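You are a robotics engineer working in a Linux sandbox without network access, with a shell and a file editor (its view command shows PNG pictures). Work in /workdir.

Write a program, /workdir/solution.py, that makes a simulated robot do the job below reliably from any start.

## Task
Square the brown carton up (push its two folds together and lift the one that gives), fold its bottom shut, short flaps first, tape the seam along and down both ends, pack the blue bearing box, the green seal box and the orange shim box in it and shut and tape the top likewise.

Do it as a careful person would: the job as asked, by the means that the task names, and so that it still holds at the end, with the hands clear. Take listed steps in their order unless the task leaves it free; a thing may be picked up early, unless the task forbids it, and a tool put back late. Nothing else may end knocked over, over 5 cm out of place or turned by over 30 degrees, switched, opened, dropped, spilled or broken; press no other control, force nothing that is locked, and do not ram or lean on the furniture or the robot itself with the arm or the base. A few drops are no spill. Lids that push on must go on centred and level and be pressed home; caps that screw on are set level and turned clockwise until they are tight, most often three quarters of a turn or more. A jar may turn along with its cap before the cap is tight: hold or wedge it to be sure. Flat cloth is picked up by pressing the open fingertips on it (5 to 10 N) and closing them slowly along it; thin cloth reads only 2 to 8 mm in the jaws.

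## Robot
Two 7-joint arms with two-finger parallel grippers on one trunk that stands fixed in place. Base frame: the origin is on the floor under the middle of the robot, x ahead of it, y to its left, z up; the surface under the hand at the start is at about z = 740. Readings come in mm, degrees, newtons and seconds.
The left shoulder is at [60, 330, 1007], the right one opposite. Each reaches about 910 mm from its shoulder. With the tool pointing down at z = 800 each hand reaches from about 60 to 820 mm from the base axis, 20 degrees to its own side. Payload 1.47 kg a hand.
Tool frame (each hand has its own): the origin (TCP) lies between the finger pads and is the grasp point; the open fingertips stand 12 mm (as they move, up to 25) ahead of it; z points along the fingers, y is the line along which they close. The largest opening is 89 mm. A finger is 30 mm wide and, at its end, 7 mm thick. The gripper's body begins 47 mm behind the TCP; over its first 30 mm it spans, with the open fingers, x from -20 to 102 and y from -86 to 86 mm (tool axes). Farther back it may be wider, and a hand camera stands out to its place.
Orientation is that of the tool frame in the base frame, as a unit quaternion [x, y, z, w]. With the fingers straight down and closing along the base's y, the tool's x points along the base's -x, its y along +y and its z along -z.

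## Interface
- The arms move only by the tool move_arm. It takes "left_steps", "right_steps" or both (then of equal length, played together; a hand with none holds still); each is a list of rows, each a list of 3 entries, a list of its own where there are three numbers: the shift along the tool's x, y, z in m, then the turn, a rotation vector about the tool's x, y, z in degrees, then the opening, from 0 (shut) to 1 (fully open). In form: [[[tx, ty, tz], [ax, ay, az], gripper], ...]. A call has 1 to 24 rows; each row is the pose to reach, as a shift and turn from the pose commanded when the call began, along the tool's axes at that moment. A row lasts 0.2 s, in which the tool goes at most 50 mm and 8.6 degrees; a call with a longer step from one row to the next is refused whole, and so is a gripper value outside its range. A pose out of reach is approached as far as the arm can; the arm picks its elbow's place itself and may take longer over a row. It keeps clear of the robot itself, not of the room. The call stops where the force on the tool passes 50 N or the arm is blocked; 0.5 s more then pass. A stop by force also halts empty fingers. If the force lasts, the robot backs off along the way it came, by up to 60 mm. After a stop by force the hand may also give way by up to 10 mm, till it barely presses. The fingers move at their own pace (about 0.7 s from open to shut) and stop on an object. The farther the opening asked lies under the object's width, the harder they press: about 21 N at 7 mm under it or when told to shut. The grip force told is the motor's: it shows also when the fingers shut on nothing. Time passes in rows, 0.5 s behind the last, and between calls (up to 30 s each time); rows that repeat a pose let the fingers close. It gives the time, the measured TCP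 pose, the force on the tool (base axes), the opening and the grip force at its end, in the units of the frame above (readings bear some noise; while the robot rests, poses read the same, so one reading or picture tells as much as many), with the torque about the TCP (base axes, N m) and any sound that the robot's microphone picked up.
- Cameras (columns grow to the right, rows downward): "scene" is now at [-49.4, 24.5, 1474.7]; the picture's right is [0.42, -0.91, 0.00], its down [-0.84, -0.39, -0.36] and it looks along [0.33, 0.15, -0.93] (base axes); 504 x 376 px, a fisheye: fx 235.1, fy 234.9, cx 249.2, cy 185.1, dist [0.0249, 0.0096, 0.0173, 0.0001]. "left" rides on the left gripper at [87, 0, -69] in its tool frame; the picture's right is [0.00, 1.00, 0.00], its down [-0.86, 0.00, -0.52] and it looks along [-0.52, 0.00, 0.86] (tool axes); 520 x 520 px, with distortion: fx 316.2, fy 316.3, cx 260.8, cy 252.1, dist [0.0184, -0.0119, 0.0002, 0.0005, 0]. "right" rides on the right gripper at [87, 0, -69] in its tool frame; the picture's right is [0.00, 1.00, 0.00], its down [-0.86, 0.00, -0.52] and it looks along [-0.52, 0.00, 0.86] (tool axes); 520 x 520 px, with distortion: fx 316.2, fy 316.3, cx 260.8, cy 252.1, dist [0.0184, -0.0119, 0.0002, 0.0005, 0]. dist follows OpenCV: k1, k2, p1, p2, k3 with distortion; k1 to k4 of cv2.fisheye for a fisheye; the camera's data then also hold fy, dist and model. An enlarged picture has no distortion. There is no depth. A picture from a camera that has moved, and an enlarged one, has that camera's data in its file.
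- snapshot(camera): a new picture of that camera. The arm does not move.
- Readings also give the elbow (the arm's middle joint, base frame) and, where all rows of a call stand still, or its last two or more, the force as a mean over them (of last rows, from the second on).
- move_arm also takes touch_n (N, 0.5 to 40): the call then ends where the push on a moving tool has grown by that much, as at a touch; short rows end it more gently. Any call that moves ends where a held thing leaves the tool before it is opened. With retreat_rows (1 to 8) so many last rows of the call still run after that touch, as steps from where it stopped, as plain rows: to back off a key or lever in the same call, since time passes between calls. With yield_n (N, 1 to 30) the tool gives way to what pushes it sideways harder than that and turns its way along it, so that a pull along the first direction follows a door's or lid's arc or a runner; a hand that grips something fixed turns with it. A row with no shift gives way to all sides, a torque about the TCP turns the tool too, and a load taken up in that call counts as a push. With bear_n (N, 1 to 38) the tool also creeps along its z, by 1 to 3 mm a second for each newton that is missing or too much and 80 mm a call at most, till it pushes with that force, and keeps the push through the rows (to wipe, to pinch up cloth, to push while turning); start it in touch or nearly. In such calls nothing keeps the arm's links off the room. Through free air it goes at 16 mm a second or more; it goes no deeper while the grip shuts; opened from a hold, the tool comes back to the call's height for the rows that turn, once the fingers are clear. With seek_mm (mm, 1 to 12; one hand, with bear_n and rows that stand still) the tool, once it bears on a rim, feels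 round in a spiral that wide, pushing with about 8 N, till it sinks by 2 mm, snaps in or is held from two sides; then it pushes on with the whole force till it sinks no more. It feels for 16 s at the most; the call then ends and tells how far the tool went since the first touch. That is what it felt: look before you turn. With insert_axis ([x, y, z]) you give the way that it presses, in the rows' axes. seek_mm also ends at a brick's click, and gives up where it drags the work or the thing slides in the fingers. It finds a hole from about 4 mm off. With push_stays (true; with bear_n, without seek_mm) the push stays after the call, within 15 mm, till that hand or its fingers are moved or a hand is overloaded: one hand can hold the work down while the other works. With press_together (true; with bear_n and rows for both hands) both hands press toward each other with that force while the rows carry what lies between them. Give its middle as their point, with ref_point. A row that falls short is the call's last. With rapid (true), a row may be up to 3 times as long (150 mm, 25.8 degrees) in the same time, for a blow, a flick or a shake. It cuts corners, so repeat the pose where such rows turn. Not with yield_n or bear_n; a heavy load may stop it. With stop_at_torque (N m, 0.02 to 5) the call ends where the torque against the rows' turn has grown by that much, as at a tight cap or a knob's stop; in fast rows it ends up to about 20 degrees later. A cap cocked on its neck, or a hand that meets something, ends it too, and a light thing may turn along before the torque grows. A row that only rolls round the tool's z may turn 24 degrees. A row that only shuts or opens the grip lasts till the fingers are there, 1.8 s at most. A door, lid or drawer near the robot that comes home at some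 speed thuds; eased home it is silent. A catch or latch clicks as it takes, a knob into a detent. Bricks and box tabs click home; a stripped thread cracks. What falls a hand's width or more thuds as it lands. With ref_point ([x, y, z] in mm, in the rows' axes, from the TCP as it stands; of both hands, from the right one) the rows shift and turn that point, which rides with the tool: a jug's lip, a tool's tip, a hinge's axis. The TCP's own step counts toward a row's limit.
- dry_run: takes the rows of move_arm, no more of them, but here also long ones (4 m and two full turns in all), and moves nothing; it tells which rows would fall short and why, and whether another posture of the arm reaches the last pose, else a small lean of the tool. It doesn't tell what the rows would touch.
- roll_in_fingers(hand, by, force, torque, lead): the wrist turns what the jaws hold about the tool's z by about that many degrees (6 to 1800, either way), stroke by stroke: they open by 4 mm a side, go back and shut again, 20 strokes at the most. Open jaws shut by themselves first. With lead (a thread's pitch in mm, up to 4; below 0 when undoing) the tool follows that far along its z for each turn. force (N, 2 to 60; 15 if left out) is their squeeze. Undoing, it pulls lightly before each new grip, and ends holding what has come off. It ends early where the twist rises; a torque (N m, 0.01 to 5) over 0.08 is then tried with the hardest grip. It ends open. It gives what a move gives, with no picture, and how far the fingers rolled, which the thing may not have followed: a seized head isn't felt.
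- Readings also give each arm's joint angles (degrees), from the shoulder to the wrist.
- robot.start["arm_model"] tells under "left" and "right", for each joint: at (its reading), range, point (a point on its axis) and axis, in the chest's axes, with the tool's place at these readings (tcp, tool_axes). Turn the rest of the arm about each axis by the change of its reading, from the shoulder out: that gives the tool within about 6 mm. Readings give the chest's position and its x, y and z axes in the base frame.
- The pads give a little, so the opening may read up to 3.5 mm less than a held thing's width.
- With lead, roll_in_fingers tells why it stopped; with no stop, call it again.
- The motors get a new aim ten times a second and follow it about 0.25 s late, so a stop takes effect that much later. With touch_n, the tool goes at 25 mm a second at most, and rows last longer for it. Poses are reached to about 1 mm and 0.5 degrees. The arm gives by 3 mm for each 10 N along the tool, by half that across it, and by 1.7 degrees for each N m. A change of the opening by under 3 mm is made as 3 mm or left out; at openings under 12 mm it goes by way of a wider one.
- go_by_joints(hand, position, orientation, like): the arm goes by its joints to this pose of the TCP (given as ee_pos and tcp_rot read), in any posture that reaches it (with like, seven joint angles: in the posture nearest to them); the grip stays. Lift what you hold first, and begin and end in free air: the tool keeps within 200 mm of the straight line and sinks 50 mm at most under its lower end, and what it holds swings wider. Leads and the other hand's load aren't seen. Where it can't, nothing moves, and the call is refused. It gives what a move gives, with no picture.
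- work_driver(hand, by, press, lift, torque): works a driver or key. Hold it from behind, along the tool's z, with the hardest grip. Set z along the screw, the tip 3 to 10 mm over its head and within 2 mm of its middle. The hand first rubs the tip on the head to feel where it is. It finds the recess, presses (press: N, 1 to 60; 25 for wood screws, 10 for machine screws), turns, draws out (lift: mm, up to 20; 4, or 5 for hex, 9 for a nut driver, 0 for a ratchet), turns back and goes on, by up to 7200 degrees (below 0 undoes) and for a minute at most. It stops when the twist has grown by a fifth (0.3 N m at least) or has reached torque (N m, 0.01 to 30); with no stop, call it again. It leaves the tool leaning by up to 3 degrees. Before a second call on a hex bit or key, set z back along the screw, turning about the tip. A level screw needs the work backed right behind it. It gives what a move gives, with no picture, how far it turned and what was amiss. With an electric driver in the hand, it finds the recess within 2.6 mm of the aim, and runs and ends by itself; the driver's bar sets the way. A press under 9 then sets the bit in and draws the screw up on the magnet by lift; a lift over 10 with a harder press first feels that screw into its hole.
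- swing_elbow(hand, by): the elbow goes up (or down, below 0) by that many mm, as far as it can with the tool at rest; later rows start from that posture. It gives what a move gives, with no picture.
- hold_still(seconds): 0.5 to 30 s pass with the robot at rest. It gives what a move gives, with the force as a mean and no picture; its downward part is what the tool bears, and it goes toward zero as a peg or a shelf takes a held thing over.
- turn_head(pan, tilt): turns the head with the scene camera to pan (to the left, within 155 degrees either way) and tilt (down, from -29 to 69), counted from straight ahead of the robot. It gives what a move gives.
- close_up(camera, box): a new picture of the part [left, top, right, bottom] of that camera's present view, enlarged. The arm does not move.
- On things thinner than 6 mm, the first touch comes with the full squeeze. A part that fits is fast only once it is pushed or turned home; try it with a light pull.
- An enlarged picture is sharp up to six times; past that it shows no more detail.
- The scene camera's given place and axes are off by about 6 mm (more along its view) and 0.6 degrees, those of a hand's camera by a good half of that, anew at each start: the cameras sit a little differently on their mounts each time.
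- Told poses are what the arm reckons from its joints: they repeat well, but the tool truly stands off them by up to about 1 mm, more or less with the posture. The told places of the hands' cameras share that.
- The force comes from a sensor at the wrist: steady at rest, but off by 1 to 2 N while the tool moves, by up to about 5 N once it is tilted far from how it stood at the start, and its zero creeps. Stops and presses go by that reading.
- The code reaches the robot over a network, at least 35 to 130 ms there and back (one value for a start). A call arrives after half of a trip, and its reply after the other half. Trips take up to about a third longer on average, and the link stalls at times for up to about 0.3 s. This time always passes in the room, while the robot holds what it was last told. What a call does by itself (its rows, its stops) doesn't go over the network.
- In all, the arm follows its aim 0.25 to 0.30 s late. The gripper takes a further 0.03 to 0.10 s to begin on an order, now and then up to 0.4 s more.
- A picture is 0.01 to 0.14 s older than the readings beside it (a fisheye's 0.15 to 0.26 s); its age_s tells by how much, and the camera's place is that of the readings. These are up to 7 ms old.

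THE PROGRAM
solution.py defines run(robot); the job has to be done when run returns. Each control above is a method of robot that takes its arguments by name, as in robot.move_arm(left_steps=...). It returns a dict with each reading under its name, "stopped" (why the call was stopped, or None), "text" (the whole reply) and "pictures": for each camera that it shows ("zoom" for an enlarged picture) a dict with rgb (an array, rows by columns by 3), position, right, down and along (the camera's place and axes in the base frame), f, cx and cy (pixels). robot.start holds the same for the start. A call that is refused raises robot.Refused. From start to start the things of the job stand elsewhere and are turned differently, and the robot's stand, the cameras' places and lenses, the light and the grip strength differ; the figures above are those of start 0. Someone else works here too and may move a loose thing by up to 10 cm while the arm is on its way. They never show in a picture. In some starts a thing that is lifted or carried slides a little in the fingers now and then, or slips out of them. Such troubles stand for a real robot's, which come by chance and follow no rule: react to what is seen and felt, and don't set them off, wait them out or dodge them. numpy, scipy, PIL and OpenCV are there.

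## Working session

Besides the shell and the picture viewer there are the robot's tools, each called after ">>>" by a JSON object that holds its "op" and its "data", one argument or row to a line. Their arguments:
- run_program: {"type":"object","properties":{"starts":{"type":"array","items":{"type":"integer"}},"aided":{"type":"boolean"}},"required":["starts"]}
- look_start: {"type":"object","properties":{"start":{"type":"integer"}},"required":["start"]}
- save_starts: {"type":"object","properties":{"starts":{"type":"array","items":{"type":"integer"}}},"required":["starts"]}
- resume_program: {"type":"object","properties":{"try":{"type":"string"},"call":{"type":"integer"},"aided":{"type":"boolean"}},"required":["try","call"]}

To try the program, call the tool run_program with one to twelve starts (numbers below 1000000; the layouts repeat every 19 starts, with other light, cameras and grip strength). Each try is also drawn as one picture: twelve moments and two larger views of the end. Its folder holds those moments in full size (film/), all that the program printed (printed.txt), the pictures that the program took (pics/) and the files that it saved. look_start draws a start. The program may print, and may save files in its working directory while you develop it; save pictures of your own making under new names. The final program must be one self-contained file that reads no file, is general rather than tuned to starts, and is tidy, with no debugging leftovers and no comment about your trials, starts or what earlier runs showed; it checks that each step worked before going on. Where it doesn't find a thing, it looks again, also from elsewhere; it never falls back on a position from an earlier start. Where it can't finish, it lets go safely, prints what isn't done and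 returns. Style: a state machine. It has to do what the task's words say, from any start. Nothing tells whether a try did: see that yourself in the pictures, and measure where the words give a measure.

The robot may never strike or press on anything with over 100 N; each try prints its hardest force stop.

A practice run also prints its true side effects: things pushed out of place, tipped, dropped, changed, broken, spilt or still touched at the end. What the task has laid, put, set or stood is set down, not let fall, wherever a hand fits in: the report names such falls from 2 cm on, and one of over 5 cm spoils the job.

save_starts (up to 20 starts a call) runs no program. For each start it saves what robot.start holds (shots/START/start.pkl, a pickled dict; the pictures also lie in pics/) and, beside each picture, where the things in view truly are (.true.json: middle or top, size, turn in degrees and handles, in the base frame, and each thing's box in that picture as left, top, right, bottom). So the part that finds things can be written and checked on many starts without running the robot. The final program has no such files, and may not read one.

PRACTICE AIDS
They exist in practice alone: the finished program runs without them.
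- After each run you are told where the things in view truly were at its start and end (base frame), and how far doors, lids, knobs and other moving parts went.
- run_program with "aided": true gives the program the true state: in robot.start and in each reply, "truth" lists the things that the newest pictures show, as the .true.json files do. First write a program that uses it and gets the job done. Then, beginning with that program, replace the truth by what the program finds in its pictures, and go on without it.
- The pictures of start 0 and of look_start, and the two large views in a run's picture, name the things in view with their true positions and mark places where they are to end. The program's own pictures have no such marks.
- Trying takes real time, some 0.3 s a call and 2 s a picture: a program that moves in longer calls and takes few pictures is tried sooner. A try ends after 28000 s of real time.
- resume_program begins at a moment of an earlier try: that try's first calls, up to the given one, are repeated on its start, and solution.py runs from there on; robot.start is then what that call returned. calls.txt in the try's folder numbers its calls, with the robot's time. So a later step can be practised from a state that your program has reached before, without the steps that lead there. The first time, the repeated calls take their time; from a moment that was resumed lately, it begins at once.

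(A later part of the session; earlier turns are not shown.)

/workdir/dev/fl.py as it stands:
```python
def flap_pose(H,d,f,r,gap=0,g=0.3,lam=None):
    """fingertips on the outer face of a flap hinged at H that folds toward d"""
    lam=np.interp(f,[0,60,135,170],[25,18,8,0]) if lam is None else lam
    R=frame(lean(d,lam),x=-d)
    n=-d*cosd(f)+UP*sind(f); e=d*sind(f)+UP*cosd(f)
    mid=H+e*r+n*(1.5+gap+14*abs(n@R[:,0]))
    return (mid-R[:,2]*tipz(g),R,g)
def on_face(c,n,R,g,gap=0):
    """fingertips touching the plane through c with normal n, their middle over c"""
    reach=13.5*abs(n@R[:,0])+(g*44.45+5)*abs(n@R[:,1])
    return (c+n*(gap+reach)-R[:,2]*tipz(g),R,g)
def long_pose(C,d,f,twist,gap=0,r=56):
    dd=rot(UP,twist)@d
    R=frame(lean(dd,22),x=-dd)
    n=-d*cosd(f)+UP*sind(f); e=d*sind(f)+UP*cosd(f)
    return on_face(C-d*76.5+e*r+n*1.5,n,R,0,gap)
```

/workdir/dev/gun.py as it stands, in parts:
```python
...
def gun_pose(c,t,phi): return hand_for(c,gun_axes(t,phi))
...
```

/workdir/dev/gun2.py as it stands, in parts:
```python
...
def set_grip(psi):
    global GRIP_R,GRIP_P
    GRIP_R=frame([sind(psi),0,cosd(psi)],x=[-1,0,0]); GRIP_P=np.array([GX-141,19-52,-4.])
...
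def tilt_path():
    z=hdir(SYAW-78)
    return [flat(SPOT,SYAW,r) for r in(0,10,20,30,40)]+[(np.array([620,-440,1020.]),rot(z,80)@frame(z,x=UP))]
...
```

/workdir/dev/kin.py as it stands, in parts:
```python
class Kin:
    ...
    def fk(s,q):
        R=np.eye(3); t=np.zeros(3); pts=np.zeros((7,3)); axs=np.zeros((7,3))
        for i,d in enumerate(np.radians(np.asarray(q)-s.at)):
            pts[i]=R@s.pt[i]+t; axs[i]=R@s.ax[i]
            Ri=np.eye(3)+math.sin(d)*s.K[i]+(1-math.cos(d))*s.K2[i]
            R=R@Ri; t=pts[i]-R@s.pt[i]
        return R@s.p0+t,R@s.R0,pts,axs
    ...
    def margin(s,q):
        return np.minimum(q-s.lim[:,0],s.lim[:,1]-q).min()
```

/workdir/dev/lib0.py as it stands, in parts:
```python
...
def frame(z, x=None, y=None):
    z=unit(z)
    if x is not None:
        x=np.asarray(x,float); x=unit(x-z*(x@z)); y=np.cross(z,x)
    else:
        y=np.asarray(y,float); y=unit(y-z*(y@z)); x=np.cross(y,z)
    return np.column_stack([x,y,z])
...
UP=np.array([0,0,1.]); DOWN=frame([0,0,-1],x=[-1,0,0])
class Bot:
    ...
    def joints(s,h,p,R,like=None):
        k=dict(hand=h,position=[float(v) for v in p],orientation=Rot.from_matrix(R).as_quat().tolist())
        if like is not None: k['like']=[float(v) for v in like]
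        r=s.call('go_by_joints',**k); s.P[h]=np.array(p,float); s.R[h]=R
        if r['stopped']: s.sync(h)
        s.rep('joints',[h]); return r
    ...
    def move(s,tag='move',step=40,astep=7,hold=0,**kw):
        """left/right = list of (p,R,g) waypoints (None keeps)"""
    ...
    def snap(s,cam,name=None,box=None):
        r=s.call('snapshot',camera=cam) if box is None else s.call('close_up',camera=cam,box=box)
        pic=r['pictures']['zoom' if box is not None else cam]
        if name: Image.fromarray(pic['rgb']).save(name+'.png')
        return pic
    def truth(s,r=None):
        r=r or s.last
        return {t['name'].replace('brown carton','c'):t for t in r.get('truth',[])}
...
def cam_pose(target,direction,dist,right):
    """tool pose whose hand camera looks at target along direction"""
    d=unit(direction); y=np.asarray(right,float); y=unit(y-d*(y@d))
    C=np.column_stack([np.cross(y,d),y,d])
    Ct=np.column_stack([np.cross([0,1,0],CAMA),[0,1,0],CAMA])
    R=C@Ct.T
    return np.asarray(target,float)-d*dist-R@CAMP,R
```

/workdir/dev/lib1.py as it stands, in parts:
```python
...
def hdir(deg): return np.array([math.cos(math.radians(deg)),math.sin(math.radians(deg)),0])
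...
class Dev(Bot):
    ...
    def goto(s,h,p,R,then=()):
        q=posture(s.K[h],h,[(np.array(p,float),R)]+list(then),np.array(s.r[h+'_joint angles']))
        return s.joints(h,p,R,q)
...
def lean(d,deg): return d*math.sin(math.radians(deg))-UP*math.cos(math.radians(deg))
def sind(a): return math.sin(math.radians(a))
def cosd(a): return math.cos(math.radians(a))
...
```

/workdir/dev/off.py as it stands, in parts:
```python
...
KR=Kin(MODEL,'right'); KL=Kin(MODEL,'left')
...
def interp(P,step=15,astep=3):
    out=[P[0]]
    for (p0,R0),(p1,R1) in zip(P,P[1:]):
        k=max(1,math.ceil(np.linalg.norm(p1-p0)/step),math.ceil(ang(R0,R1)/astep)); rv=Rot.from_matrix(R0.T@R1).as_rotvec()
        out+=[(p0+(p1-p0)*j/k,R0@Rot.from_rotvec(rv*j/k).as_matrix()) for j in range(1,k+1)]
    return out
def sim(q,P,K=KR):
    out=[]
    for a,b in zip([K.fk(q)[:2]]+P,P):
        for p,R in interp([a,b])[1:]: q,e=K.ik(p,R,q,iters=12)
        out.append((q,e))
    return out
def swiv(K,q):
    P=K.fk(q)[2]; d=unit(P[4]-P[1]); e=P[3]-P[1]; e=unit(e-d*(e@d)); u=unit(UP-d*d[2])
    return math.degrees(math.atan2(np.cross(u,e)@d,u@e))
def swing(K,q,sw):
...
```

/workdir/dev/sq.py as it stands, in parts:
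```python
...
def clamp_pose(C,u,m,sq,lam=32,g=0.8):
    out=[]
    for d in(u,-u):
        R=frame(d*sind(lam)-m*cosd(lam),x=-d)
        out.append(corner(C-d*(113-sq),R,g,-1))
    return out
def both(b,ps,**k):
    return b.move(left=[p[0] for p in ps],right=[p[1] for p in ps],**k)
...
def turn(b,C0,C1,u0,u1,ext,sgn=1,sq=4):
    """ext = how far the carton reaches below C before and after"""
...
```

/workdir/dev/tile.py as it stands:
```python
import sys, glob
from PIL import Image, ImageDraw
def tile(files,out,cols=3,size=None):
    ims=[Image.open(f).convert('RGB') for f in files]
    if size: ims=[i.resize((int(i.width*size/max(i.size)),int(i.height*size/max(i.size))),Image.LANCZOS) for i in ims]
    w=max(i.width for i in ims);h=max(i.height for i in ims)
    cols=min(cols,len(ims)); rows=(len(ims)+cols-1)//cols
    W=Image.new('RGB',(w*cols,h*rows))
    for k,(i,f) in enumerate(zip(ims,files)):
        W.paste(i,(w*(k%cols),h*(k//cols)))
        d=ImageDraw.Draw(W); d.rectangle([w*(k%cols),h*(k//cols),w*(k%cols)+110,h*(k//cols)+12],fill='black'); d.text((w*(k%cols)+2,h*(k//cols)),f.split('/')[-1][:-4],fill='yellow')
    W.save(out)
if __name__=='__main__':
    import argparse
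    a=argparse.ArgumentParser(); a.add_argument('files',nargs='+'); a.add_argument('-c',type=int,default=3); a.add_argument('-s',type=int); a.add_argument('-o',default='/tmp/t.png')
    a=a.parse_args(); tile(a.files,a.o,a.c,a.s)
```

```bash
cd /workdir/dev; cat > t11.py <<'E'
from off import *
import off
from multiprocessing import Pool
def job(a):
  az,sw,cy=a; t=hdir(az); out=[]
  for top,psi in((914,2),(914,10),(914,18),(843,2),(843,10),(843,18)):
    C=np.array([495,cy,top*1.]); q=np.array([-22,26,-2.5,117.5,13.5,36.6,85.]); set_grip(min(psi,7))
    P=tilt_path()+[gun_pose(C-t*190+UP*60,t,-35)]; q=sim(q,P)[-1][0]; s0=swiv(KR,q); q=swing(KR,q,sw); set_grip(psi)
    seq=[(-150,-55,-40),(-125,0,-40),(-100,12,-10),(-20,12,10),(40,12,20),(100,12,45),(125,0,56),(125,-60,56),(125,-60,38),(160,-60,38),(160,40,38),(113,50,38),(0,50,10),(-113,50,-15),(-190,60,-35)]
    S=sim(q,[gun_pose(C+t*x+UP*z,t,f) for x,z,f in seq])
    out.append('%3d/%s/%3d'%(min(KR.margin(q) for q,e in S),'F' if KR.fk(S[7][0])[2][3][0]>100 else 'b',swiv(KR,S[-1][0])))
  return a,out
if __name__=='__main__':
  for a,o in Pool(2).map(job,[(az,sw,cy) for cy in(-30,10) for az in(110,120,130) for sw in(0,-12,-25)]): print(a,*o)
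E
time python3 t11.py
```

```text
(110, 0, -30)   8/F/ -2  16/b/ -5  26/b/-14   5/F/ -1   9/F/ -2   5/F/ -8
(110, -12, -30)   1/b/ 35   7/F/ 53  12/b/ 55   0/F/-11   4/b/-16  11/F/ 39
(110, -25, -30)   0/b/ 60   2/b/  7   0/b/  8   0/b/-13   0/b/ 48   2/b/ 60
(120, 0, -30)   7/F/ -4   1/F/ 66  30/b/ 29   7/F/ -1   8/F/ -4   6/F/-12
(120, -12, -30)   9/F/-17  12/F/-28  18/b/ 64   5/F/-13  11/F/-17  13/F/-26
(120, -25, -30)   2/b/ 63   6/b/ 65   8/b/104   0/b/-25   3/b/-30   7/b/ 67
(130, 0, -30)   6/F/ -6   2/F/-16  29/b/ 91   3/F/ -1   6/F/ -5   6/F/-15
(130, -12, -30)  12/F/-17  10/F/-27  19/b/ 73   9/F/-14  13/F/-17  12/F/-28
(130, -25, -30)   6/b/-32   9/F/ 79  10/b/ 66   4/b/-26   7/b/-31   9/b/ 76
(110, 0, 10)  12/F/ -1   6/F/ -2  30/b/ -9   4/F/ -1  14/F/ -2  11/F/ -5
(110, -12, 10)   3/b/ 42   8/b/ 50  11/F/ 50   0/b/-12   5/b/-15  12/F/ 30
(110, -25, 10)   0/b/  6   4/b/  5   0/b/-56   0/b/-16   0/b/ 56   4/b/  6
(120, 0, 10)  12/F/ -3   8/F/ -7  33/b/ 75  11/F/ -1  13/F/ -3  12/F/ -8
(120, -12, 10)  10/b/-16  16/F/-24   5/F/ 60   6/b/-13  12/b/-15  17/b/-22
(120, -25, 10)   4/b/ 63   8/b/ 61  10/F/ 59   0/b/-25   4/b/-28   8/b/ 63
(130, 0, 10)  11/F/ -4   9/F/-10  31/b/ 83   8/F/ -1  12/F/ -3  13/F/-12
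(130, -12, 10)  15/F/-16  17/F/-23   4/F/ 70  12/b/-13  17/b/-16  17/b/-24
(130, -25, 10)   8/b/-30  11/b/ 74  12/F/ 66   5/b/-26   9/b/-29  11/b/ 72
real	0m8.379s
user	0m15.943s
sys	0m0.054s
```

```bash
cd /workdir/dev; cat > t11.py <<'E'
from off import *
import off
from multiprocessing import Pool
def job(a):
  az,res,cy=a; t=hdir(az); out=[]
  for top,psi in((914,2),(914,10),(914,18),(843,2),(843,10),(843,18)):
    C=np.array([495,cy,top*1.]); q=np.array([-22,26,-2.5,117.5,13.5,36.6,85.]); set_grip(min(psi,7))
    P=tilt_path()+[gun_pose(C-t*190+UP*60,t,-35)]; q=sim(q,P)[-1][0]; set_grip(psi)
    seq=[(-150,-55,-40),(-125,0,-40),(-100,12,-10),(-20,12,10,1),(40,12,20,1),(70,12,32,1),(100,12,45),(125,0,56),(125,-60,56),(125,-60,38),(160,-60,38),(160,40,38),(113,50,38),(40,50,20,1),(0,50,10,1),(-50,50,0,1),(-113,50,-15,1),(-190,60,-35)]
    S=[]
    for s in seq:
        q,e=sim(q,[gun_pose(C+t*s[0]+UP*s[1],t,s[2])])[-1]
        if len(s)>3: q=swing(KR,q,np.clip(swiv(KR,q),-res,res))
        S.append((q,e))
    out.append('%3d/%s/%3d/%3d'%(min(KR.margin(q) for q,e in S),'F' if KR.fk(S[8][0])[2][3][0]>100 else 'b',swiv(KR,S[8][0]),swiv(KR,S[-1][0])))
  return a,out
if __name__=='__main__':
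  for a,o in Pool(2).map(job,[(az,sw,cy) for cy in(-30,10) for az in(120,130) for sw in(2,8,14)]): print(a,*o)
E
time python3 t11.py
```

```text
(120, 2, -30)  12/F/  8/-13  16/F/ 10/-16  17/F/ 10/-22   6/F/  1/ -6  16/F/  5/ -9  19/F/  6/-15
(120, 8, -30)  12/F/ 11/-11  21/b/-28/ 39   7/F/ 25/-31   6/F/  1/-13   9/F/ 16/ -6  11/F/ 17/-20
(120, 14, -30)  12/F/ 11/-11  27/b/-39/ 47  25/b/-34/ 28   6/F/  1/-13   5/F/ 24/  0   6/F/ 26/-13
(130, 2, -30)  11/F/  9/ -6  11/F/ 16/ -8  14/F/ 15/ -9   8/F/  3/ -4  10/F/  9/ -5  13/F/ 12/ -7
(130, 8, -30)  11/F/  9/-16   1/F/ 32/-22   0/F/ 32/-26   9/F/  0/-13   3/F/ 23/  0   3/F/ 27/-12
(130, 14, -30)  11/F/  9/-16  19/b/-47/-17  11/b/-46/-31   9/F/  0/-15   0/F/ 29/ 10   0/F/ 33/ -8
(120, 2, 10)  14/F/  5/-11  21/F/  6/-18  21/b/  5/-16   7/F/  0/ -6  20/F/  3/ -9  22/b/  4/-17
(120, 8, 10)  14/F/  8/ -8  14/F/ 18/-14  14/F/ 17/-29   7/F/  0/-10  15/F/ 13/ -5  15/F/ 14/-14
(120, 14, 10)  14/F/  8/ -8  32/b/-31/ 51  28/b/-26/ 30   7/F/  0/-10  10/F/ 20/  1  11/F/ 21/ -8
(130, 2, 10)  15/F/  7/ -6  15/F/ 15/ -8  16/F/ 16/-10  12/F/  0/ -4  16/F/  6/ -5  19/F/  7/ -7
(130, 8, 10)  15/F/  7/-12   7/b/-35/-22   6/F/ 30/-24  12/b/ -1/-13   9/F/ 17/  0  11/F/ 20/ -9
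(130, 14, 10)  15/F/  7/-12  29/b/-47/ -6  37/b/-44/-21  12/b/ -1/-13   5/F/ 25/ 12   6/F/ 28/ -1
real	0m6.809s
user	0m12.993s
sys	0m0.093s
```

```bash
cd /workdir/dev; tail -3 ../runs/030_start14/calls.txt; cat > e2.py <<'E'
def run(robot):
    b=Dev(robot); b.quiet=True; b.snap('scene')
    C=np.array([497,-30,864.]); u=hdir(-59); v=np.cross(UP,u)
    b.move(left=[(b.P['left']+UP*50,)],right=[(np.array([560,-400,1020.]),)]); joints(b)
    l,r=clamp_pose(C+UP*130,u,UP,-60)
    b.goto('right',r[0],r[1]); b.goto('left',l[0],l[1]); joints(b)
    for h,d in(('left',-u),('right',u)):
        pic=b.snap(h)
    p,R=cam_pose(C+u*113+UP*30,-v*0.2-u*0.9-UP*0.5,200,np.cross(-UP,u)*np.sign(b.R['right'][:,1]@np.cross(-UP,u)))
    b.move(right=[(p,R)]); b.snap('right',box=[130,130,390,390]); b.move(right=[r])
    C1=np.array([490,0,0.]); u1=hdir(-90)
    turn(b,C,C1,u,u1,(124,78))
    turn(b,C1,C1,u1,u1,(78,54))
    both(b,[clamp_pose(C1+UP*1000,u1,UP,-100)])
    b.snap('left'); b.snap('right'); b.snap('scene',box=[190,90,330,230]); print(b.truth()['c inside'])
E
./mk.sh lib0.py kin.py cam.py model.py lib1.py sq.py fl.py gun.py gun2.py e2.py
```

```text
120 259.3 s move_arm
121 260.7 s move_arm
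122 260.7 s close_up
```

>>> {"op": "resume_program", "data": {
  "try": "030_start14",
  "call": 122,
  "aided": true
}}

```text
start 14: the program ran to its end; ended at 303 s after 31 calls; force stops 0; side effects: pressed on wally+ with the arm or base; picture: runs/031_start14/film.png
truly, at the start (base frame, mm): brown carton middle [520.0, -17.0, 742.0], turned -88.0 degrees; blue bearing box middle [411.0, 273.0, 758.0], turned 81.0 degrees; brown carton inside top [478.0, -19.0, 818.0], turned -88.0 degrees; green seal box middle [598.0, 271.0, 750.0], turned 84.0 degrees; orange shim box middle [378.0, 175.0, 752.0], turned 175.0 degrees; brown carton back wall middle [526.0, -167.0, 751.0], turned to 178.0 degrees (shut 90.0, open 0.0); brown carton back top flap middle [612.0, -164.0, 751.0], turned to 0.0 degrees (shut 90.0, open 0.0); brown carton back bottom flap middle [440.0, -171.0, 751.0], turned to 0.0 degrees (shut 90.0, open 0.0); brown carton front top flap middle [606.0, -14.0, 742.0], turned to 0.0 degrees (shut 90.0, open 0.0); brown carton left wall middle [518.0, 18.0, 748.0], turned to 2.0 degrees (shut 90.0, open 0.0); brown carton front bottom flap middle [433.0, -21.0, 742.0], turned to 0.0 degrees (shut 90.0, open 0.0); brown carton left top flap middle [601.0, 21.0, 748.0], turned to 0.0 degrees (shut 90.0, open 0.0); brown carton left bottom flap middle [436.0, 14.0, 748.0], turned to 0.0 degrees (shut 90.0, open 0.0); carton leaflet middle [822.0, -24.0, 873.0], turned -75.0 degrees; red tape gun middle [534.0, -492.0, 769.0], turned 1.0 degrees
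truly, at the end (base frame, mm): brown carton middle [402.0, -10.0, 864.0], turned -86.0 degrees; blue bearing box middle [411.0, 273.0, 758.0], turned 81.0 degrees; brown carton inside top [478.0, -5.0, 906.0], turned -86.0 degrees; green seal box middle [598.0, 271.0, 750.0], turned 84.0 degrees; orange shim box middle [378.0, 175.0, 752.0], turned 175.0 degrees; brown carton right bottom flap middle [484.0, -80.0, 908.0], turned to 90.8 degrees (shut 90.0, open 0.0); brown carton right wall middle [485.0, -118.0, 864.0], turned to 88.9 degrees (shut 90.0, open 0.0); brown carton left wall middle [471.0, 105.0, 864.0], turned to 88.9 degrees (shut 90.0, open 0.0); brown carton left bottom flap middle [473.0, 67.0, 908.0], turned to 90.1 degrees (shut 90.0, open 0.0); brown carton back bottom flap middle [517.0, -5.0, 912.0], turned to 90.2 degrees (shut 90.0, open 0.0); brown carton front bottom flap middle [440.0, -8.0, 912.0], turned to 90.2 degrees (shut 90.0, open 0.0); brown carton right top flap middle [485.0, -117.0, 782.0], turned to 1.0 degrees (shut 90.0, open 0.0); brown carton left top flap middle [471.0, 105.0, 782.0], turned to -0.0 degrees (shut 90.0, open 0.0); brown carton back wall middle [555.0, -3.0, 864.0], turned to 91.1 degrees (shut 90.0, open 0.0); brown carton back top flap middle [555.0, -3.0, 778.0], turned to 0.2 degrees (shut 90.0, open 0.0); brown carton front top flap middle [402.0, -10.0, 778.0], turned to 0.7 degrees (shut 90.0, open 0.0)
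truly, parts that move: brown carton back wall turns from 90 (shut) to 0 (open) degrees: 178 at the start, 89.5 to 178 on the way, 91.1 at the end; brown carton back top flap turns from 90 (shut) to 0 (open) degrees: 0 at the start, -0.2 to 2 on the way, 0.2 at the end; brown carton back bottom flap turns from 90 (shut) to 0 (open) degrees: 0 at the start, 0 to 90.4 on the way, 90.2 at the end; brown carton front top flap turns from 90 (shut) to 0 (open) degrees: 0 at the start, 0 to 0.8 on the way, 0.7 at the end; brown carton left wall turns from 90 (shut) to 0 (open) degrees: 2 at the start, 2 to 90.5 on the way, 88.9 at the end; brown carton front bottom flap turns from 90 (shut) to 0 (open) degrees: 0 at the start, 0 to 90.4 on the way, 90.2 at the end; brown carton left top flap turns from 90 (shut) to 0 (open) degrees: 0 at the start, 0 to 0 on the way, -0 at the end; brown carton left bottom flap turns from 90 (shut) to 0 (open) degrees: 0 at the start, 0 to 91 on the way, 90.1 at the end
5  -7.7  -0.9] a=26.2 F=[1.5, 5.1, -0.6] w=71.2 row 3 (left hand): the arm was blocked (forearm on something outside)
[22] t=293.8 move right p=[ 511.1 -146.4  858.2] e=[ 20.5 -15.3   7.9] a=25.0 F=[-0.6, -4.6, 1.6] w=71.2 row 3 (left hand): the arm was blocked (forearm on something outside)
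      the left forearm leant on something, up to 75 N
22 293.8 half [1.5, 5.1, -0.6] [-0.6, -4.6, 1.6]   bT=0 c=([404, -26, 864], -80.0, 90)
[23] t=296.0 move left p=[489.5 130.3 851.2] e=[-5.9 -0.8 42.7] a=52.6 F=[0.2, 1.0, -1.5] w=70.8 row 5 (left hand): the arm was blocked (forearm on something outside)
[23] t=296.0 move right p=[ 501.  -140.9  852.5] e=[ 5.6 -9.8 44. ] a=51.4 F=[0.6, -1.0, -0.2] w=70.8 row 5 (left hand): the arm was blocked (forearm on something outside)
      the left forearm leant on something, up to 73 N
23 296.0 turned [0.2, 1.0, -1.5] [0.6, -1.0, -0.2]   c=([401, -11, 864], -86.0, 90)
  left [ 132.  -14. -113.  137.   30.   28.   84.] [155.0, 365.1, 1287.0]
  right [  4.  10.   9. 130.  47.  44.  63.] [160.1, -315.0, 1286.9]
[24] t=298.3 move left p=[492.  130.4 846.5] e=[-3.4 -0.7 48. ] a=44.6 F=[0.1, 2.1, -1.4] w=70.8 row 5 (left hand): the arm was blocked (forearm on something outside)
[24] t=298.3 move right p=[ 500.  -140.8  844.5] e=[ 4.6 -9.7 46. ] a=42.9 F=[0.4, -1.9, -0.3] w=70.8 row 5 (left hand): the arm was blocked (forearm on something outside)
      the left forearm leant on something, up to 68 N
24 298.3 down [0.1, 2.1, -1.4] [0.4, -1.9, -0.3]   c=([401, -10, 865], -86.0, 90)
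[25] t=300.1 move left p=[493.8 127.7 841.9] e=[ -1.6 -17.4  43.4] a=36.9 F=[0.0, 3.5, -1.2] w=71.2 row 5 (left hand): the arm was blocked (forearm on something outside)
[25] t=300.1 move right p=[ 500.1 -143.2  835.4] e=[ 4.7  1.9 36.9] a=34.9 F=[0.3, -2.7, -0.3] w=70.8 row 5 (left hand): the arm was blocked (forearm on something outside)
      the left forearm leant on something, up to 66 N
[26] t=301.5 move left p=[494.7 130.1 842.4] e=[ -0.7 -40.   43.9] a=35.8 F=[0.0, 3.4, -1.8] w=70.8 row 2 (left hand): the arm was blocked (forearm on something outside)
[26] t=301.5 move right p=[ 499.5 -141.2  835.3] e=[ 4.1 28.9 36.8] a=33.2 F=[0.0, -2.1, 0.7] w=70.8 row 2 (left hand): the arm was blocked (forearm on something outside)
      the left forearm leant on something, up to 53 N
26 301.5 free [0.0, 3.4, -1.8] [0.0, -2.1, 0.7]   c=([402, -10, 864], -86.0, 90)
{'name': 'brown carton inside', 'top': [478.0, -5.0, 906.0], 'size': [208.0, 138.0], 'yaw': -86.0}
```

```bash
cd /workdir/runs/031_start14; ls pics/*.png | tail -12; python3 /workdir/dev/tile.py $(ls pics/*.png | grep -v _scene | tail -8) -c 4 -s 450
```

```text
pics/164_zoom.png
pics/165_scene.png
pics/169_left.png
pics/170_right.png
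pics/172_zoom.png
pics/183_zoom.png
pics/193_zoom.png
pics/195_left.png
pics/196_right.png
pics/197_zoom.png
```

View /tmp/t.png

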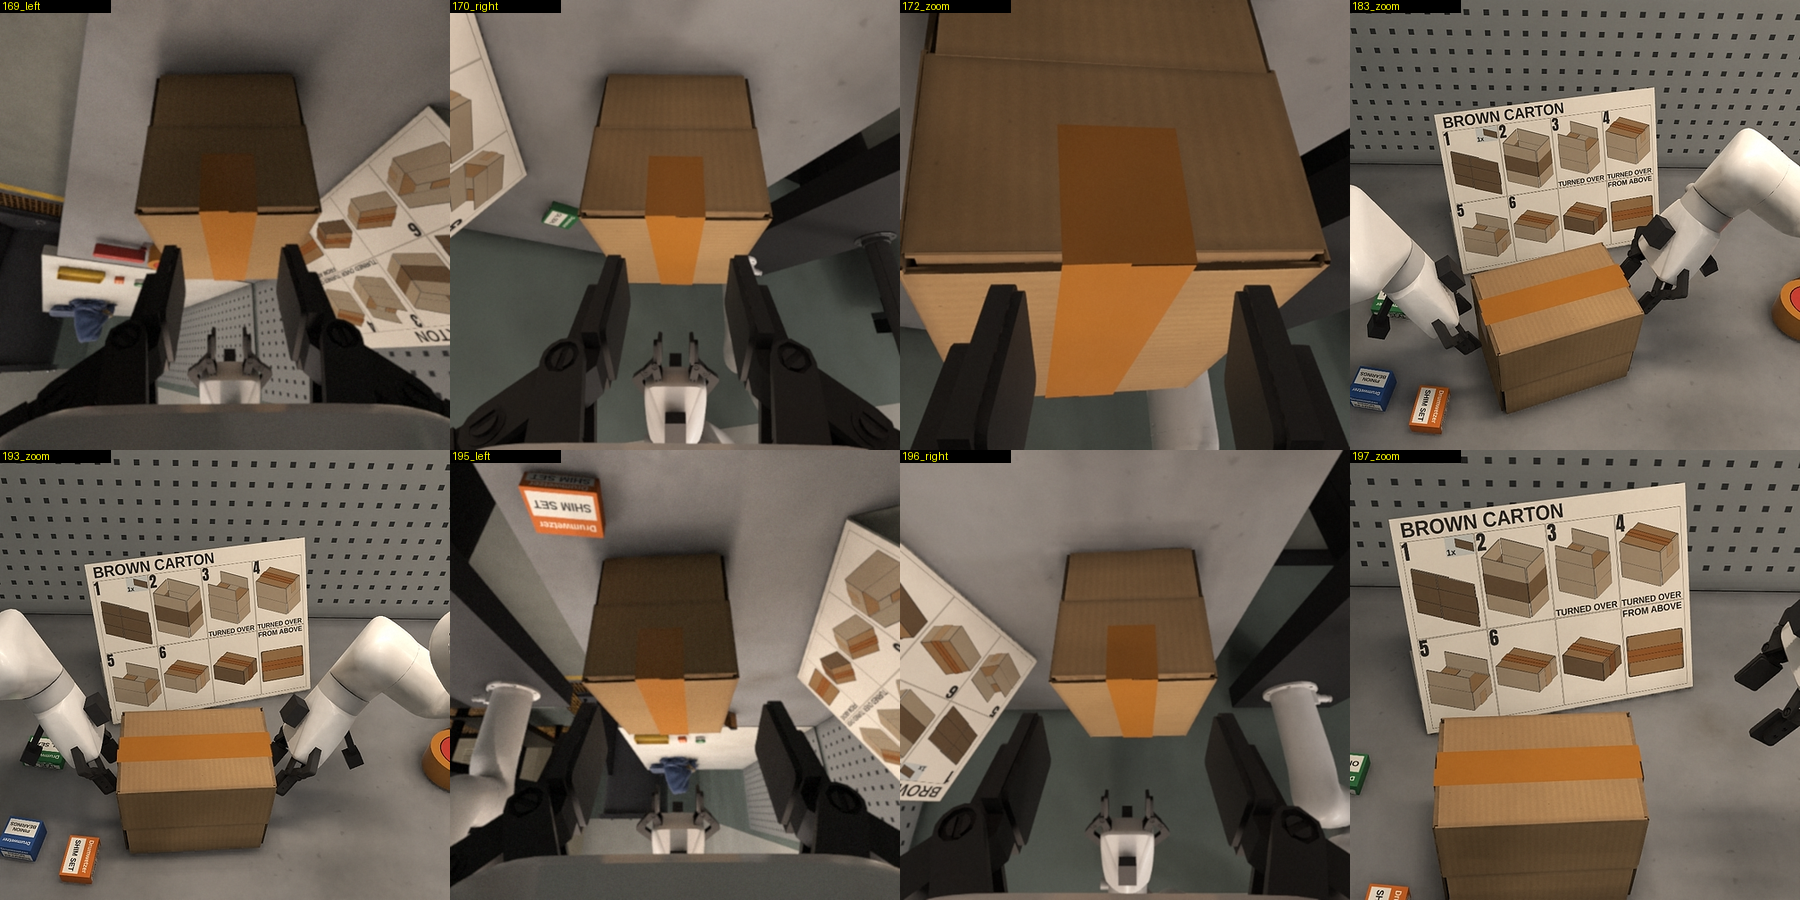

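```bash
cd /workdir/runs/031_start14; head -24 printed.txt | cut -c1-250; cat ../015_start14/printed.txt | cut -c1-150
```

```text
  left [-6. 27. 29. 76. 14. 95. 62.] [235.1, 321.1, 1248.1]
  right [-42.  50.  78.  67. 129. -89.  22.] [265.9, -447.1, 1188.1]
  left [  2. -37.  18. 151.  44.  47. 113.] [-76.0, 318.8, 1270.9]
  right [-0. 28.  3. 77. 26. 92. 58.] [241.8, -327.9, 1243.1]
10 274.3 pre [1.6, 0.3, -0.4] [0.5, -0.1, 0.2]   bB=90 bT=2 fB=90 lB=91 lw=89 rB=92 c=([432, -70, 864], -59.0, 90)
  left [  3.   9.  55. 162.  57. -48. 103.] [135.1, 282.0, 1291.0]
  right [ -6.  17.   9. 123.  69.  48.  -2.] [195.0, -335.1, 1272.1]
12 277.3 clamped [-3.0, 6.0, 0.5] [4.5, -5.8, 0.2]   c=([432, -70, 864], -58.0, 90)
[13] t=279.7 move left p=[443.3 102.9 898.2] e=[-15.8  -8.6  -1.6] a=22.0 F=[0.8, 0.7, -0.9] w=70.8 row 10 (left hand): the arm was blocked (forearm on something outside)
[13] t=279.7 move right p=[ 546.  -148.7  902.9] e=[16.9 -7.6  3.1] a=21.4 F=[0.7, -0.7, 0.1] w=70.8 row 10 (left hand): the arm was blocked (forearm on something outside)
      the left forearm leant on something, up to 30 N
13 279.7 half [0.8, 0.7, -0.9] [0.7, -0.7, 0.1]   c=([428, -50, 901], -67.0, 106)
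[14] t=281.0 move left p=[444.3 101.7 895.7] e=[-51.1 -29.4  63.2] a=68.1 F=[-1.3, 6.0, -0.3] w=70.8 row 2 (left hand): the arm was blocked (forearm on something outside)
[14] t=281.0 move right p=[ 545.9 -150.1  902. ] e=[ 50.5 -19.   69.5] a=67.8 F=[1.9, -4.6, -1.0] w=71.2 row 2 (left hand): the arm was blocked (forearm on something outside)
      the left forearm leant on something, up to 58 N
14 281.0 turned [-1.3, 6.0, -0.3] [1.9, -4.6, -1.0]   c=([426, -52, 891], -67.0, 101)
  left [ 72. -15. -45. 157.  -1.   1. 134.] [83.0, 379.0, 1300.0]
  right [  2.  11.   7. 120.  43.  52.  45.] [166.1, -320.1, 1285.1]
[15] t=282.5 move left p=[447.1 103.4 886.8] e=[-23.5 -13.4  28.8] a=32.5 F=[-0.7, 5.7, 0.3] w=70.8 row 3 (left hand): the arm was blocked (forearm on something outside)
[15] t=282.5 move right p=[ 544.2 -150.3  899.9] e=[ 24.3 -10.   38.9] a=32.3 F=[2.1, -4.8, -0.1] w=71.2 row 3 (left hand): the arm was blocked (forearm on something outside)
      the left forearm leant on something, up to 56 N
15 282.5 down [-0.7, 5.7, 0.3] [2.1, -4.8, -0.1]   c=([418, -54, 864], -68.0, 90)
[16] t=284.1 move left p=[452.6 106.7 879. ] e=[-21.  -16.3  27.5] a=30.9 F=[-0.3, 4.6, 1.7] w=71.2 row 4 (left hand): the arm was blocked (forearm on something outside)
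[16] t=284.1 move right p=[ 542.9 -149.1  896. ] e=[25.5 -5.  38.6] a=32.2 F=[1.6, -2.8, 0.8] w=70.8 row 4 (left hand): the arm was blocked (forearm on something outside)
2 45.9 pre [1.3, -0.2, -0.4] [-0.1, -0.1, 0.0]  S  lw=84 ([521, -13, 742], -88.0, 0)
  left [  9.  10.  12. 139. 135.  22. -31.] [155.9, 304.0, 1286.9]
  right [  8.   9.   5. 141. 118.  28. -23.] [157.1, -313.1, 1288.0]
4 49.1 clamped [0.1, 6.3, -0.4] [1.2, -6.6, 2.0]  S  lw=89 ([522, -19, 742], -87.0, 0)
5 52.3 half [-0.8, 7.3, -1.6] [0.9, -7.8, 0.3]  S  lw=90 ([448, -30, 839], -89.0, 45)
6 55.3 turned [-1.8, 6.5, -1.5] [0.6, -7.5, -0.3]  S  lw=90 ([405, -39, 874], -90.0, 91)
  left [ -2.  38.  15.  91.  33.  92. 108.] [280.9, 324.0, 1207.0]
  right [  1.  36.   1.  91.  33. 100.  98.] [275.0, -325.1, 1213.1]
7 56.9 down [-2.0, 7.7, -1.1] [-0.5, -8.1, 3.0]  S  bT=1 lw=90 ([405, -40, 865], -90.0, 90)
9 59.7 free [-2.1, -0.8, -1.0] [0.2, 0.3, 0.1]  S  bT=1 lw=90 ([404, -40, 864], -90.0, 90)
```

```bash
cd /workdir/runs/031_start14; ls film; python3 - <<'E'
from PIL import Image
im=Image.open('film.png'); print(im.size)
w,h=im.size
im.crop((0,int(h*0.6),w,h)).save('/tmp/t.png')
E
```

```text
00_134s.png
01_142s.png
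02_159s.png
03_168s.png
04_188s.png
05_198s.png
06_222s.png
07_234s.png
08_261s.png
09_261s.png
10_290s.png
11_303s.png
(1280, 1000)
```

View /tmp/t.png

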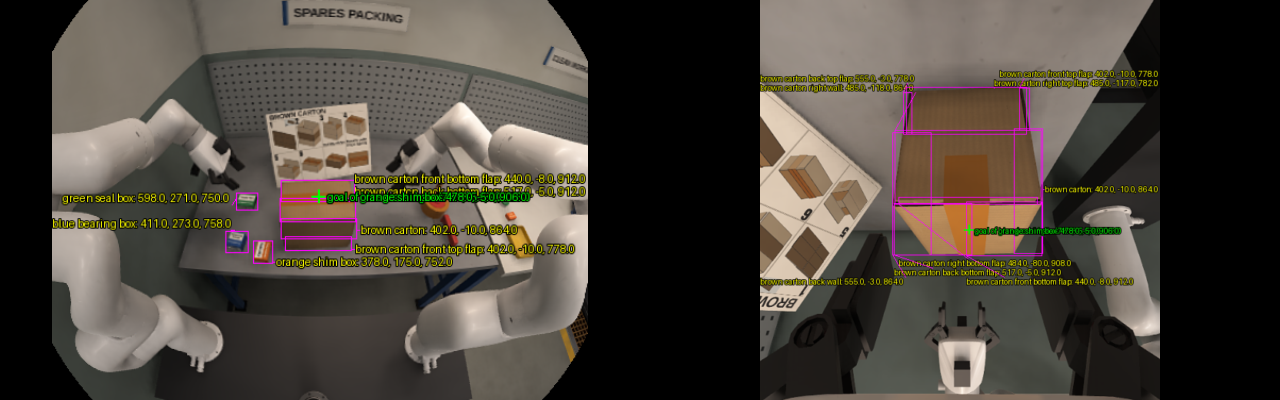

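```bash
cd /workdir/dev; cat > t12.py <<'E'
from off import *
for q in((72,-15,-45,157,-1,1,134),(132,-14,-113,137,30,28,84),(32,-18,-17,117,-4,81,-129),(48.8,-13.9,-29.2,113.2,-6.9,79.1,-158.4),(-17,15,24,90,16,97,47),(-2,38,15,91,33,92,108)):
    p,R,P,A=KL.fk(np.array(q,float)); print(P[3].astype(int),A[3],(P[3]+65*A[3]).astype(int))
import pickle
print([int((lambda k:(lambda f:(f[2][3]+65*f[3][3])[1])(k.fk(k.at)))(Kin(pickle.load(open(f'/workdir/shots/{i}/start.pkl','rb')),'left'))) for i in range(19)])
from scipy.optimize import differential_evolution as de
BOX={'g':(75,58,20),'o':(70,48,24),'b':(56,56,36)}
def kw(w): return np.interp(w,[44,48,56,58,64,89],[72,73.2,76,76.6,78.5,85.5])
def handpts(w):
    k=kw(w); L=[(sx*16,sy*(w/2+8),21) for sx in(-1,1) for sy in(-1,1)]+[(sx*7,sy*k,z) for sx in(-1,1) for sy in(-1,1) for z in(-43,-55)]
    L+=[(sx*19,sy*52,-40) for sx in(-1,1) for sy in(-1,1)]+[(43*cosd(a),43*sind(a),z) for a in range(0,360,30) for z in(-110,-150)]
    L+=[(102,sy*17,z) for sy in(-1,1) for z in(-62,-95)]+[(-54,sy*16,z) for sy in(-1,1) for z in(-80,-120)]
    return np.array(L,float)
HP={n:handpts(b[1]+6) for n,b in BOX.items()}
def rect(c,th,L,W):
    a=np.array([cosd(th),sind(th)]); b=np.array([-a[1],a[0]])
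    return c+np.array([a*L/2+b*W/2,a*L/2-b*W/2,-a*L/2-b*W/2,-a*L/2+b*W/2]),np.array([a,b])
def sep(A,B):
    ax=np.vstack([A[1],B[1]]); a=A[0]@ax.T; b=B[0]@ax.T
    return np.maximum(a.min(0)-b.max(0),b.min(0)-a.max(0)).max()
def parts(v,n):
    x,y,th,de_,lam=v; L,W,H=BOX[n]; a=hdir(th); R=frame(lean(a,lam),x=a)
    tip=np.array([x,y,0])+a*de_; P=(tip-R[:,2]*21)+HP[n]@R.T
    hm=min(110-np.abs(P[:,0]).max(),75-np.abs(P[:,1]).max())
    r=rect(np.array([x,y]),th,L,W); bm=min(110-np.abs(r[0][:,0]).max(),75-np.abs(r[0][:,1]).max())
    return hm,bm,r,rect(tip[:2],th,32,W+26)
def ev(v):
    g,o,b=parts(v[:5],'g'),parts(v[5:10],'o'),parts(v[10:],'b')
    return min(g[0],o[0],b[0]),min(g[1],o[1],b[1],sep(g[2],o[2]),sep(g[2],b[2]),sep(o[2],b[2]),sep(b[3],g[2]),sep(b[3],o[2]),sep(o[3],g[2]),63-np.abs(b[2][0][:,0]).max())
def cost(v):
    h,b=ev(v); return -min(h,b)-0.05*(h+b)+0.002*np.abs(v[[3,4,8,9,13,14]]).sum()
if __name__=='__main__':
  for dm,lm in((0,0.1),(15,15),(20,25)):
    best=None
    for sg,so,sb in((1,1,1),(1,-1,1),(1,1,-1),(1,-1,-1)):
        f=lambda s,o:sorted((o+s*15,o+s*50))
        r=de(cost,[(-85,-40),(-35,35),f(sg,0),(-dm-.01,dm),(-lm,lm),(40,85),(-35,35),f(so,180),(-dm-.01,dm),(-lm,lm),(-25,25),(-40,40),f(sb,0),(-dm*.6-.01,dm*.6),(-lm,lm)],maxiter=150,popsize=8,seed=1,tol=1e-3,polish=False,strategy='best1bin',recombination=0.9)
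        print(dm,lm,(sg,so,sb),np.round(ev(r.x),1),np.round(r.x).astype(int).reshape(3,5).tolist())
E
time python3 t12.py
```

```text
[  83  379 1299] [ 0.46  0.87 -0.18] [ 113  435 1287]
[ 156  365 1286] [ 0.31  0.93 -0.22] [ 176  425 1271]
[  32  365 1301] [ 0.27  0.96 -0.09] [  49  427 1295]
[  62  366 1302] [ 0.34  0.93 -0.12] [  84  426 1294]
[ 183  345 1277] [ 0.11  0.99 -0.11] [ 190  409 1270]
[ 280  323 1206] [ 0.17  0.97 -0.16] [ 291  387 1196]
[426, 503, 417, 473, 469, 421, 414, 423, 458, 426, 427, 419, 414, 426, 428, 420, 413, 426, 402]
0 0.1 (1, 1, 1) [-5.5 -5.5] [[-61, -10, 32, 0, 0], [63, 17, 218, 0, 0], [0, 5, 32, 0, 0]]
0 0.1 (1, -1, 1) [-3.2 -3.1] [[-59, 8, 33, 0, 0], [59, 10, 148, 0, 0], [15, -23, 50, 0, 0]]
0 0.1 (1, 1, -1) [-2.5 -2.5] [[-60, -11, 37, 0, 0], [58, -10, 212, 0, 0], [12, 22, -50, 0, 0]]
0 0.1 (1, -1, -1) [-3.3 -3.3] [[-61, -11, 37, 0, 0], [61, -15, 142, 0, 0], [9, 23, -50, 0, 0]]
15 15 (1, 1, 1) [1.6 1.6] [[-61, -24, 42, 15, -5], [66, 31, 220, 15, -15], [9, -2, 40, 0, 3]]
15 15 (1, -1, 1) [2.3 2.2] [[-60, -20, 35, 15, -11], [66, -6, 157, -3, -14], [-6, 20, 35, -9, 15]]
15 15 (1, 1, -1) [1.6 1.5] [[-61, -22, 42, 12, -5], [66, 1, 210, -1, -9], [3, 27, -50, 9, -3]]
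15 15 (1, -1, -1) [2.3 2.3] [[-60, -19, 34, 14, -13], [65, -17, 143, -2, -15], [8, 25, -50, 9, -1]]
20 25 (1, 1, 1) [2.9 2.8] [[-60, -25, 31, 20, -24], [65, 27, 211, 19, -24], [-4, 14, 31, -1, 22]]
20 25 (1, -1, 1) [4.4 4.4] [[-58, -14, 32, 20, -5], [63, -20, 150, 13, -22], [1, 29, 38, -12, 25]]
20 25 (1, 1, -1) [1.7 1.8] [[-61, -26, 35, 20, -15], [65, -1, 209, -13, -14], [2, 25, -45, 12, -4]]
20 25 (1, -1, -1) [3.  3.5] [[-59, -23, 31, 19, -22], [63, -30, 146, 19, -22], [10, 20, -49, 12, 4]]
real	1m13.549s
user	1m12.968s
sys	0m0.212s
```

```bash
cd /workdir/runs; ls */g_*.png; python3 ../dev/tile.py $(ls */g_yz0.5.png */g_xz0.png */g_yz0.png | tail -3) -c 3
```

```text
009_start14/g_gun.png
009_start14/g_nose.png
009_start14/g_xz0.png
009_start14/g_yz0.5.png
009_start14/g_yz0.png
009_start14/g_yz1.png
```

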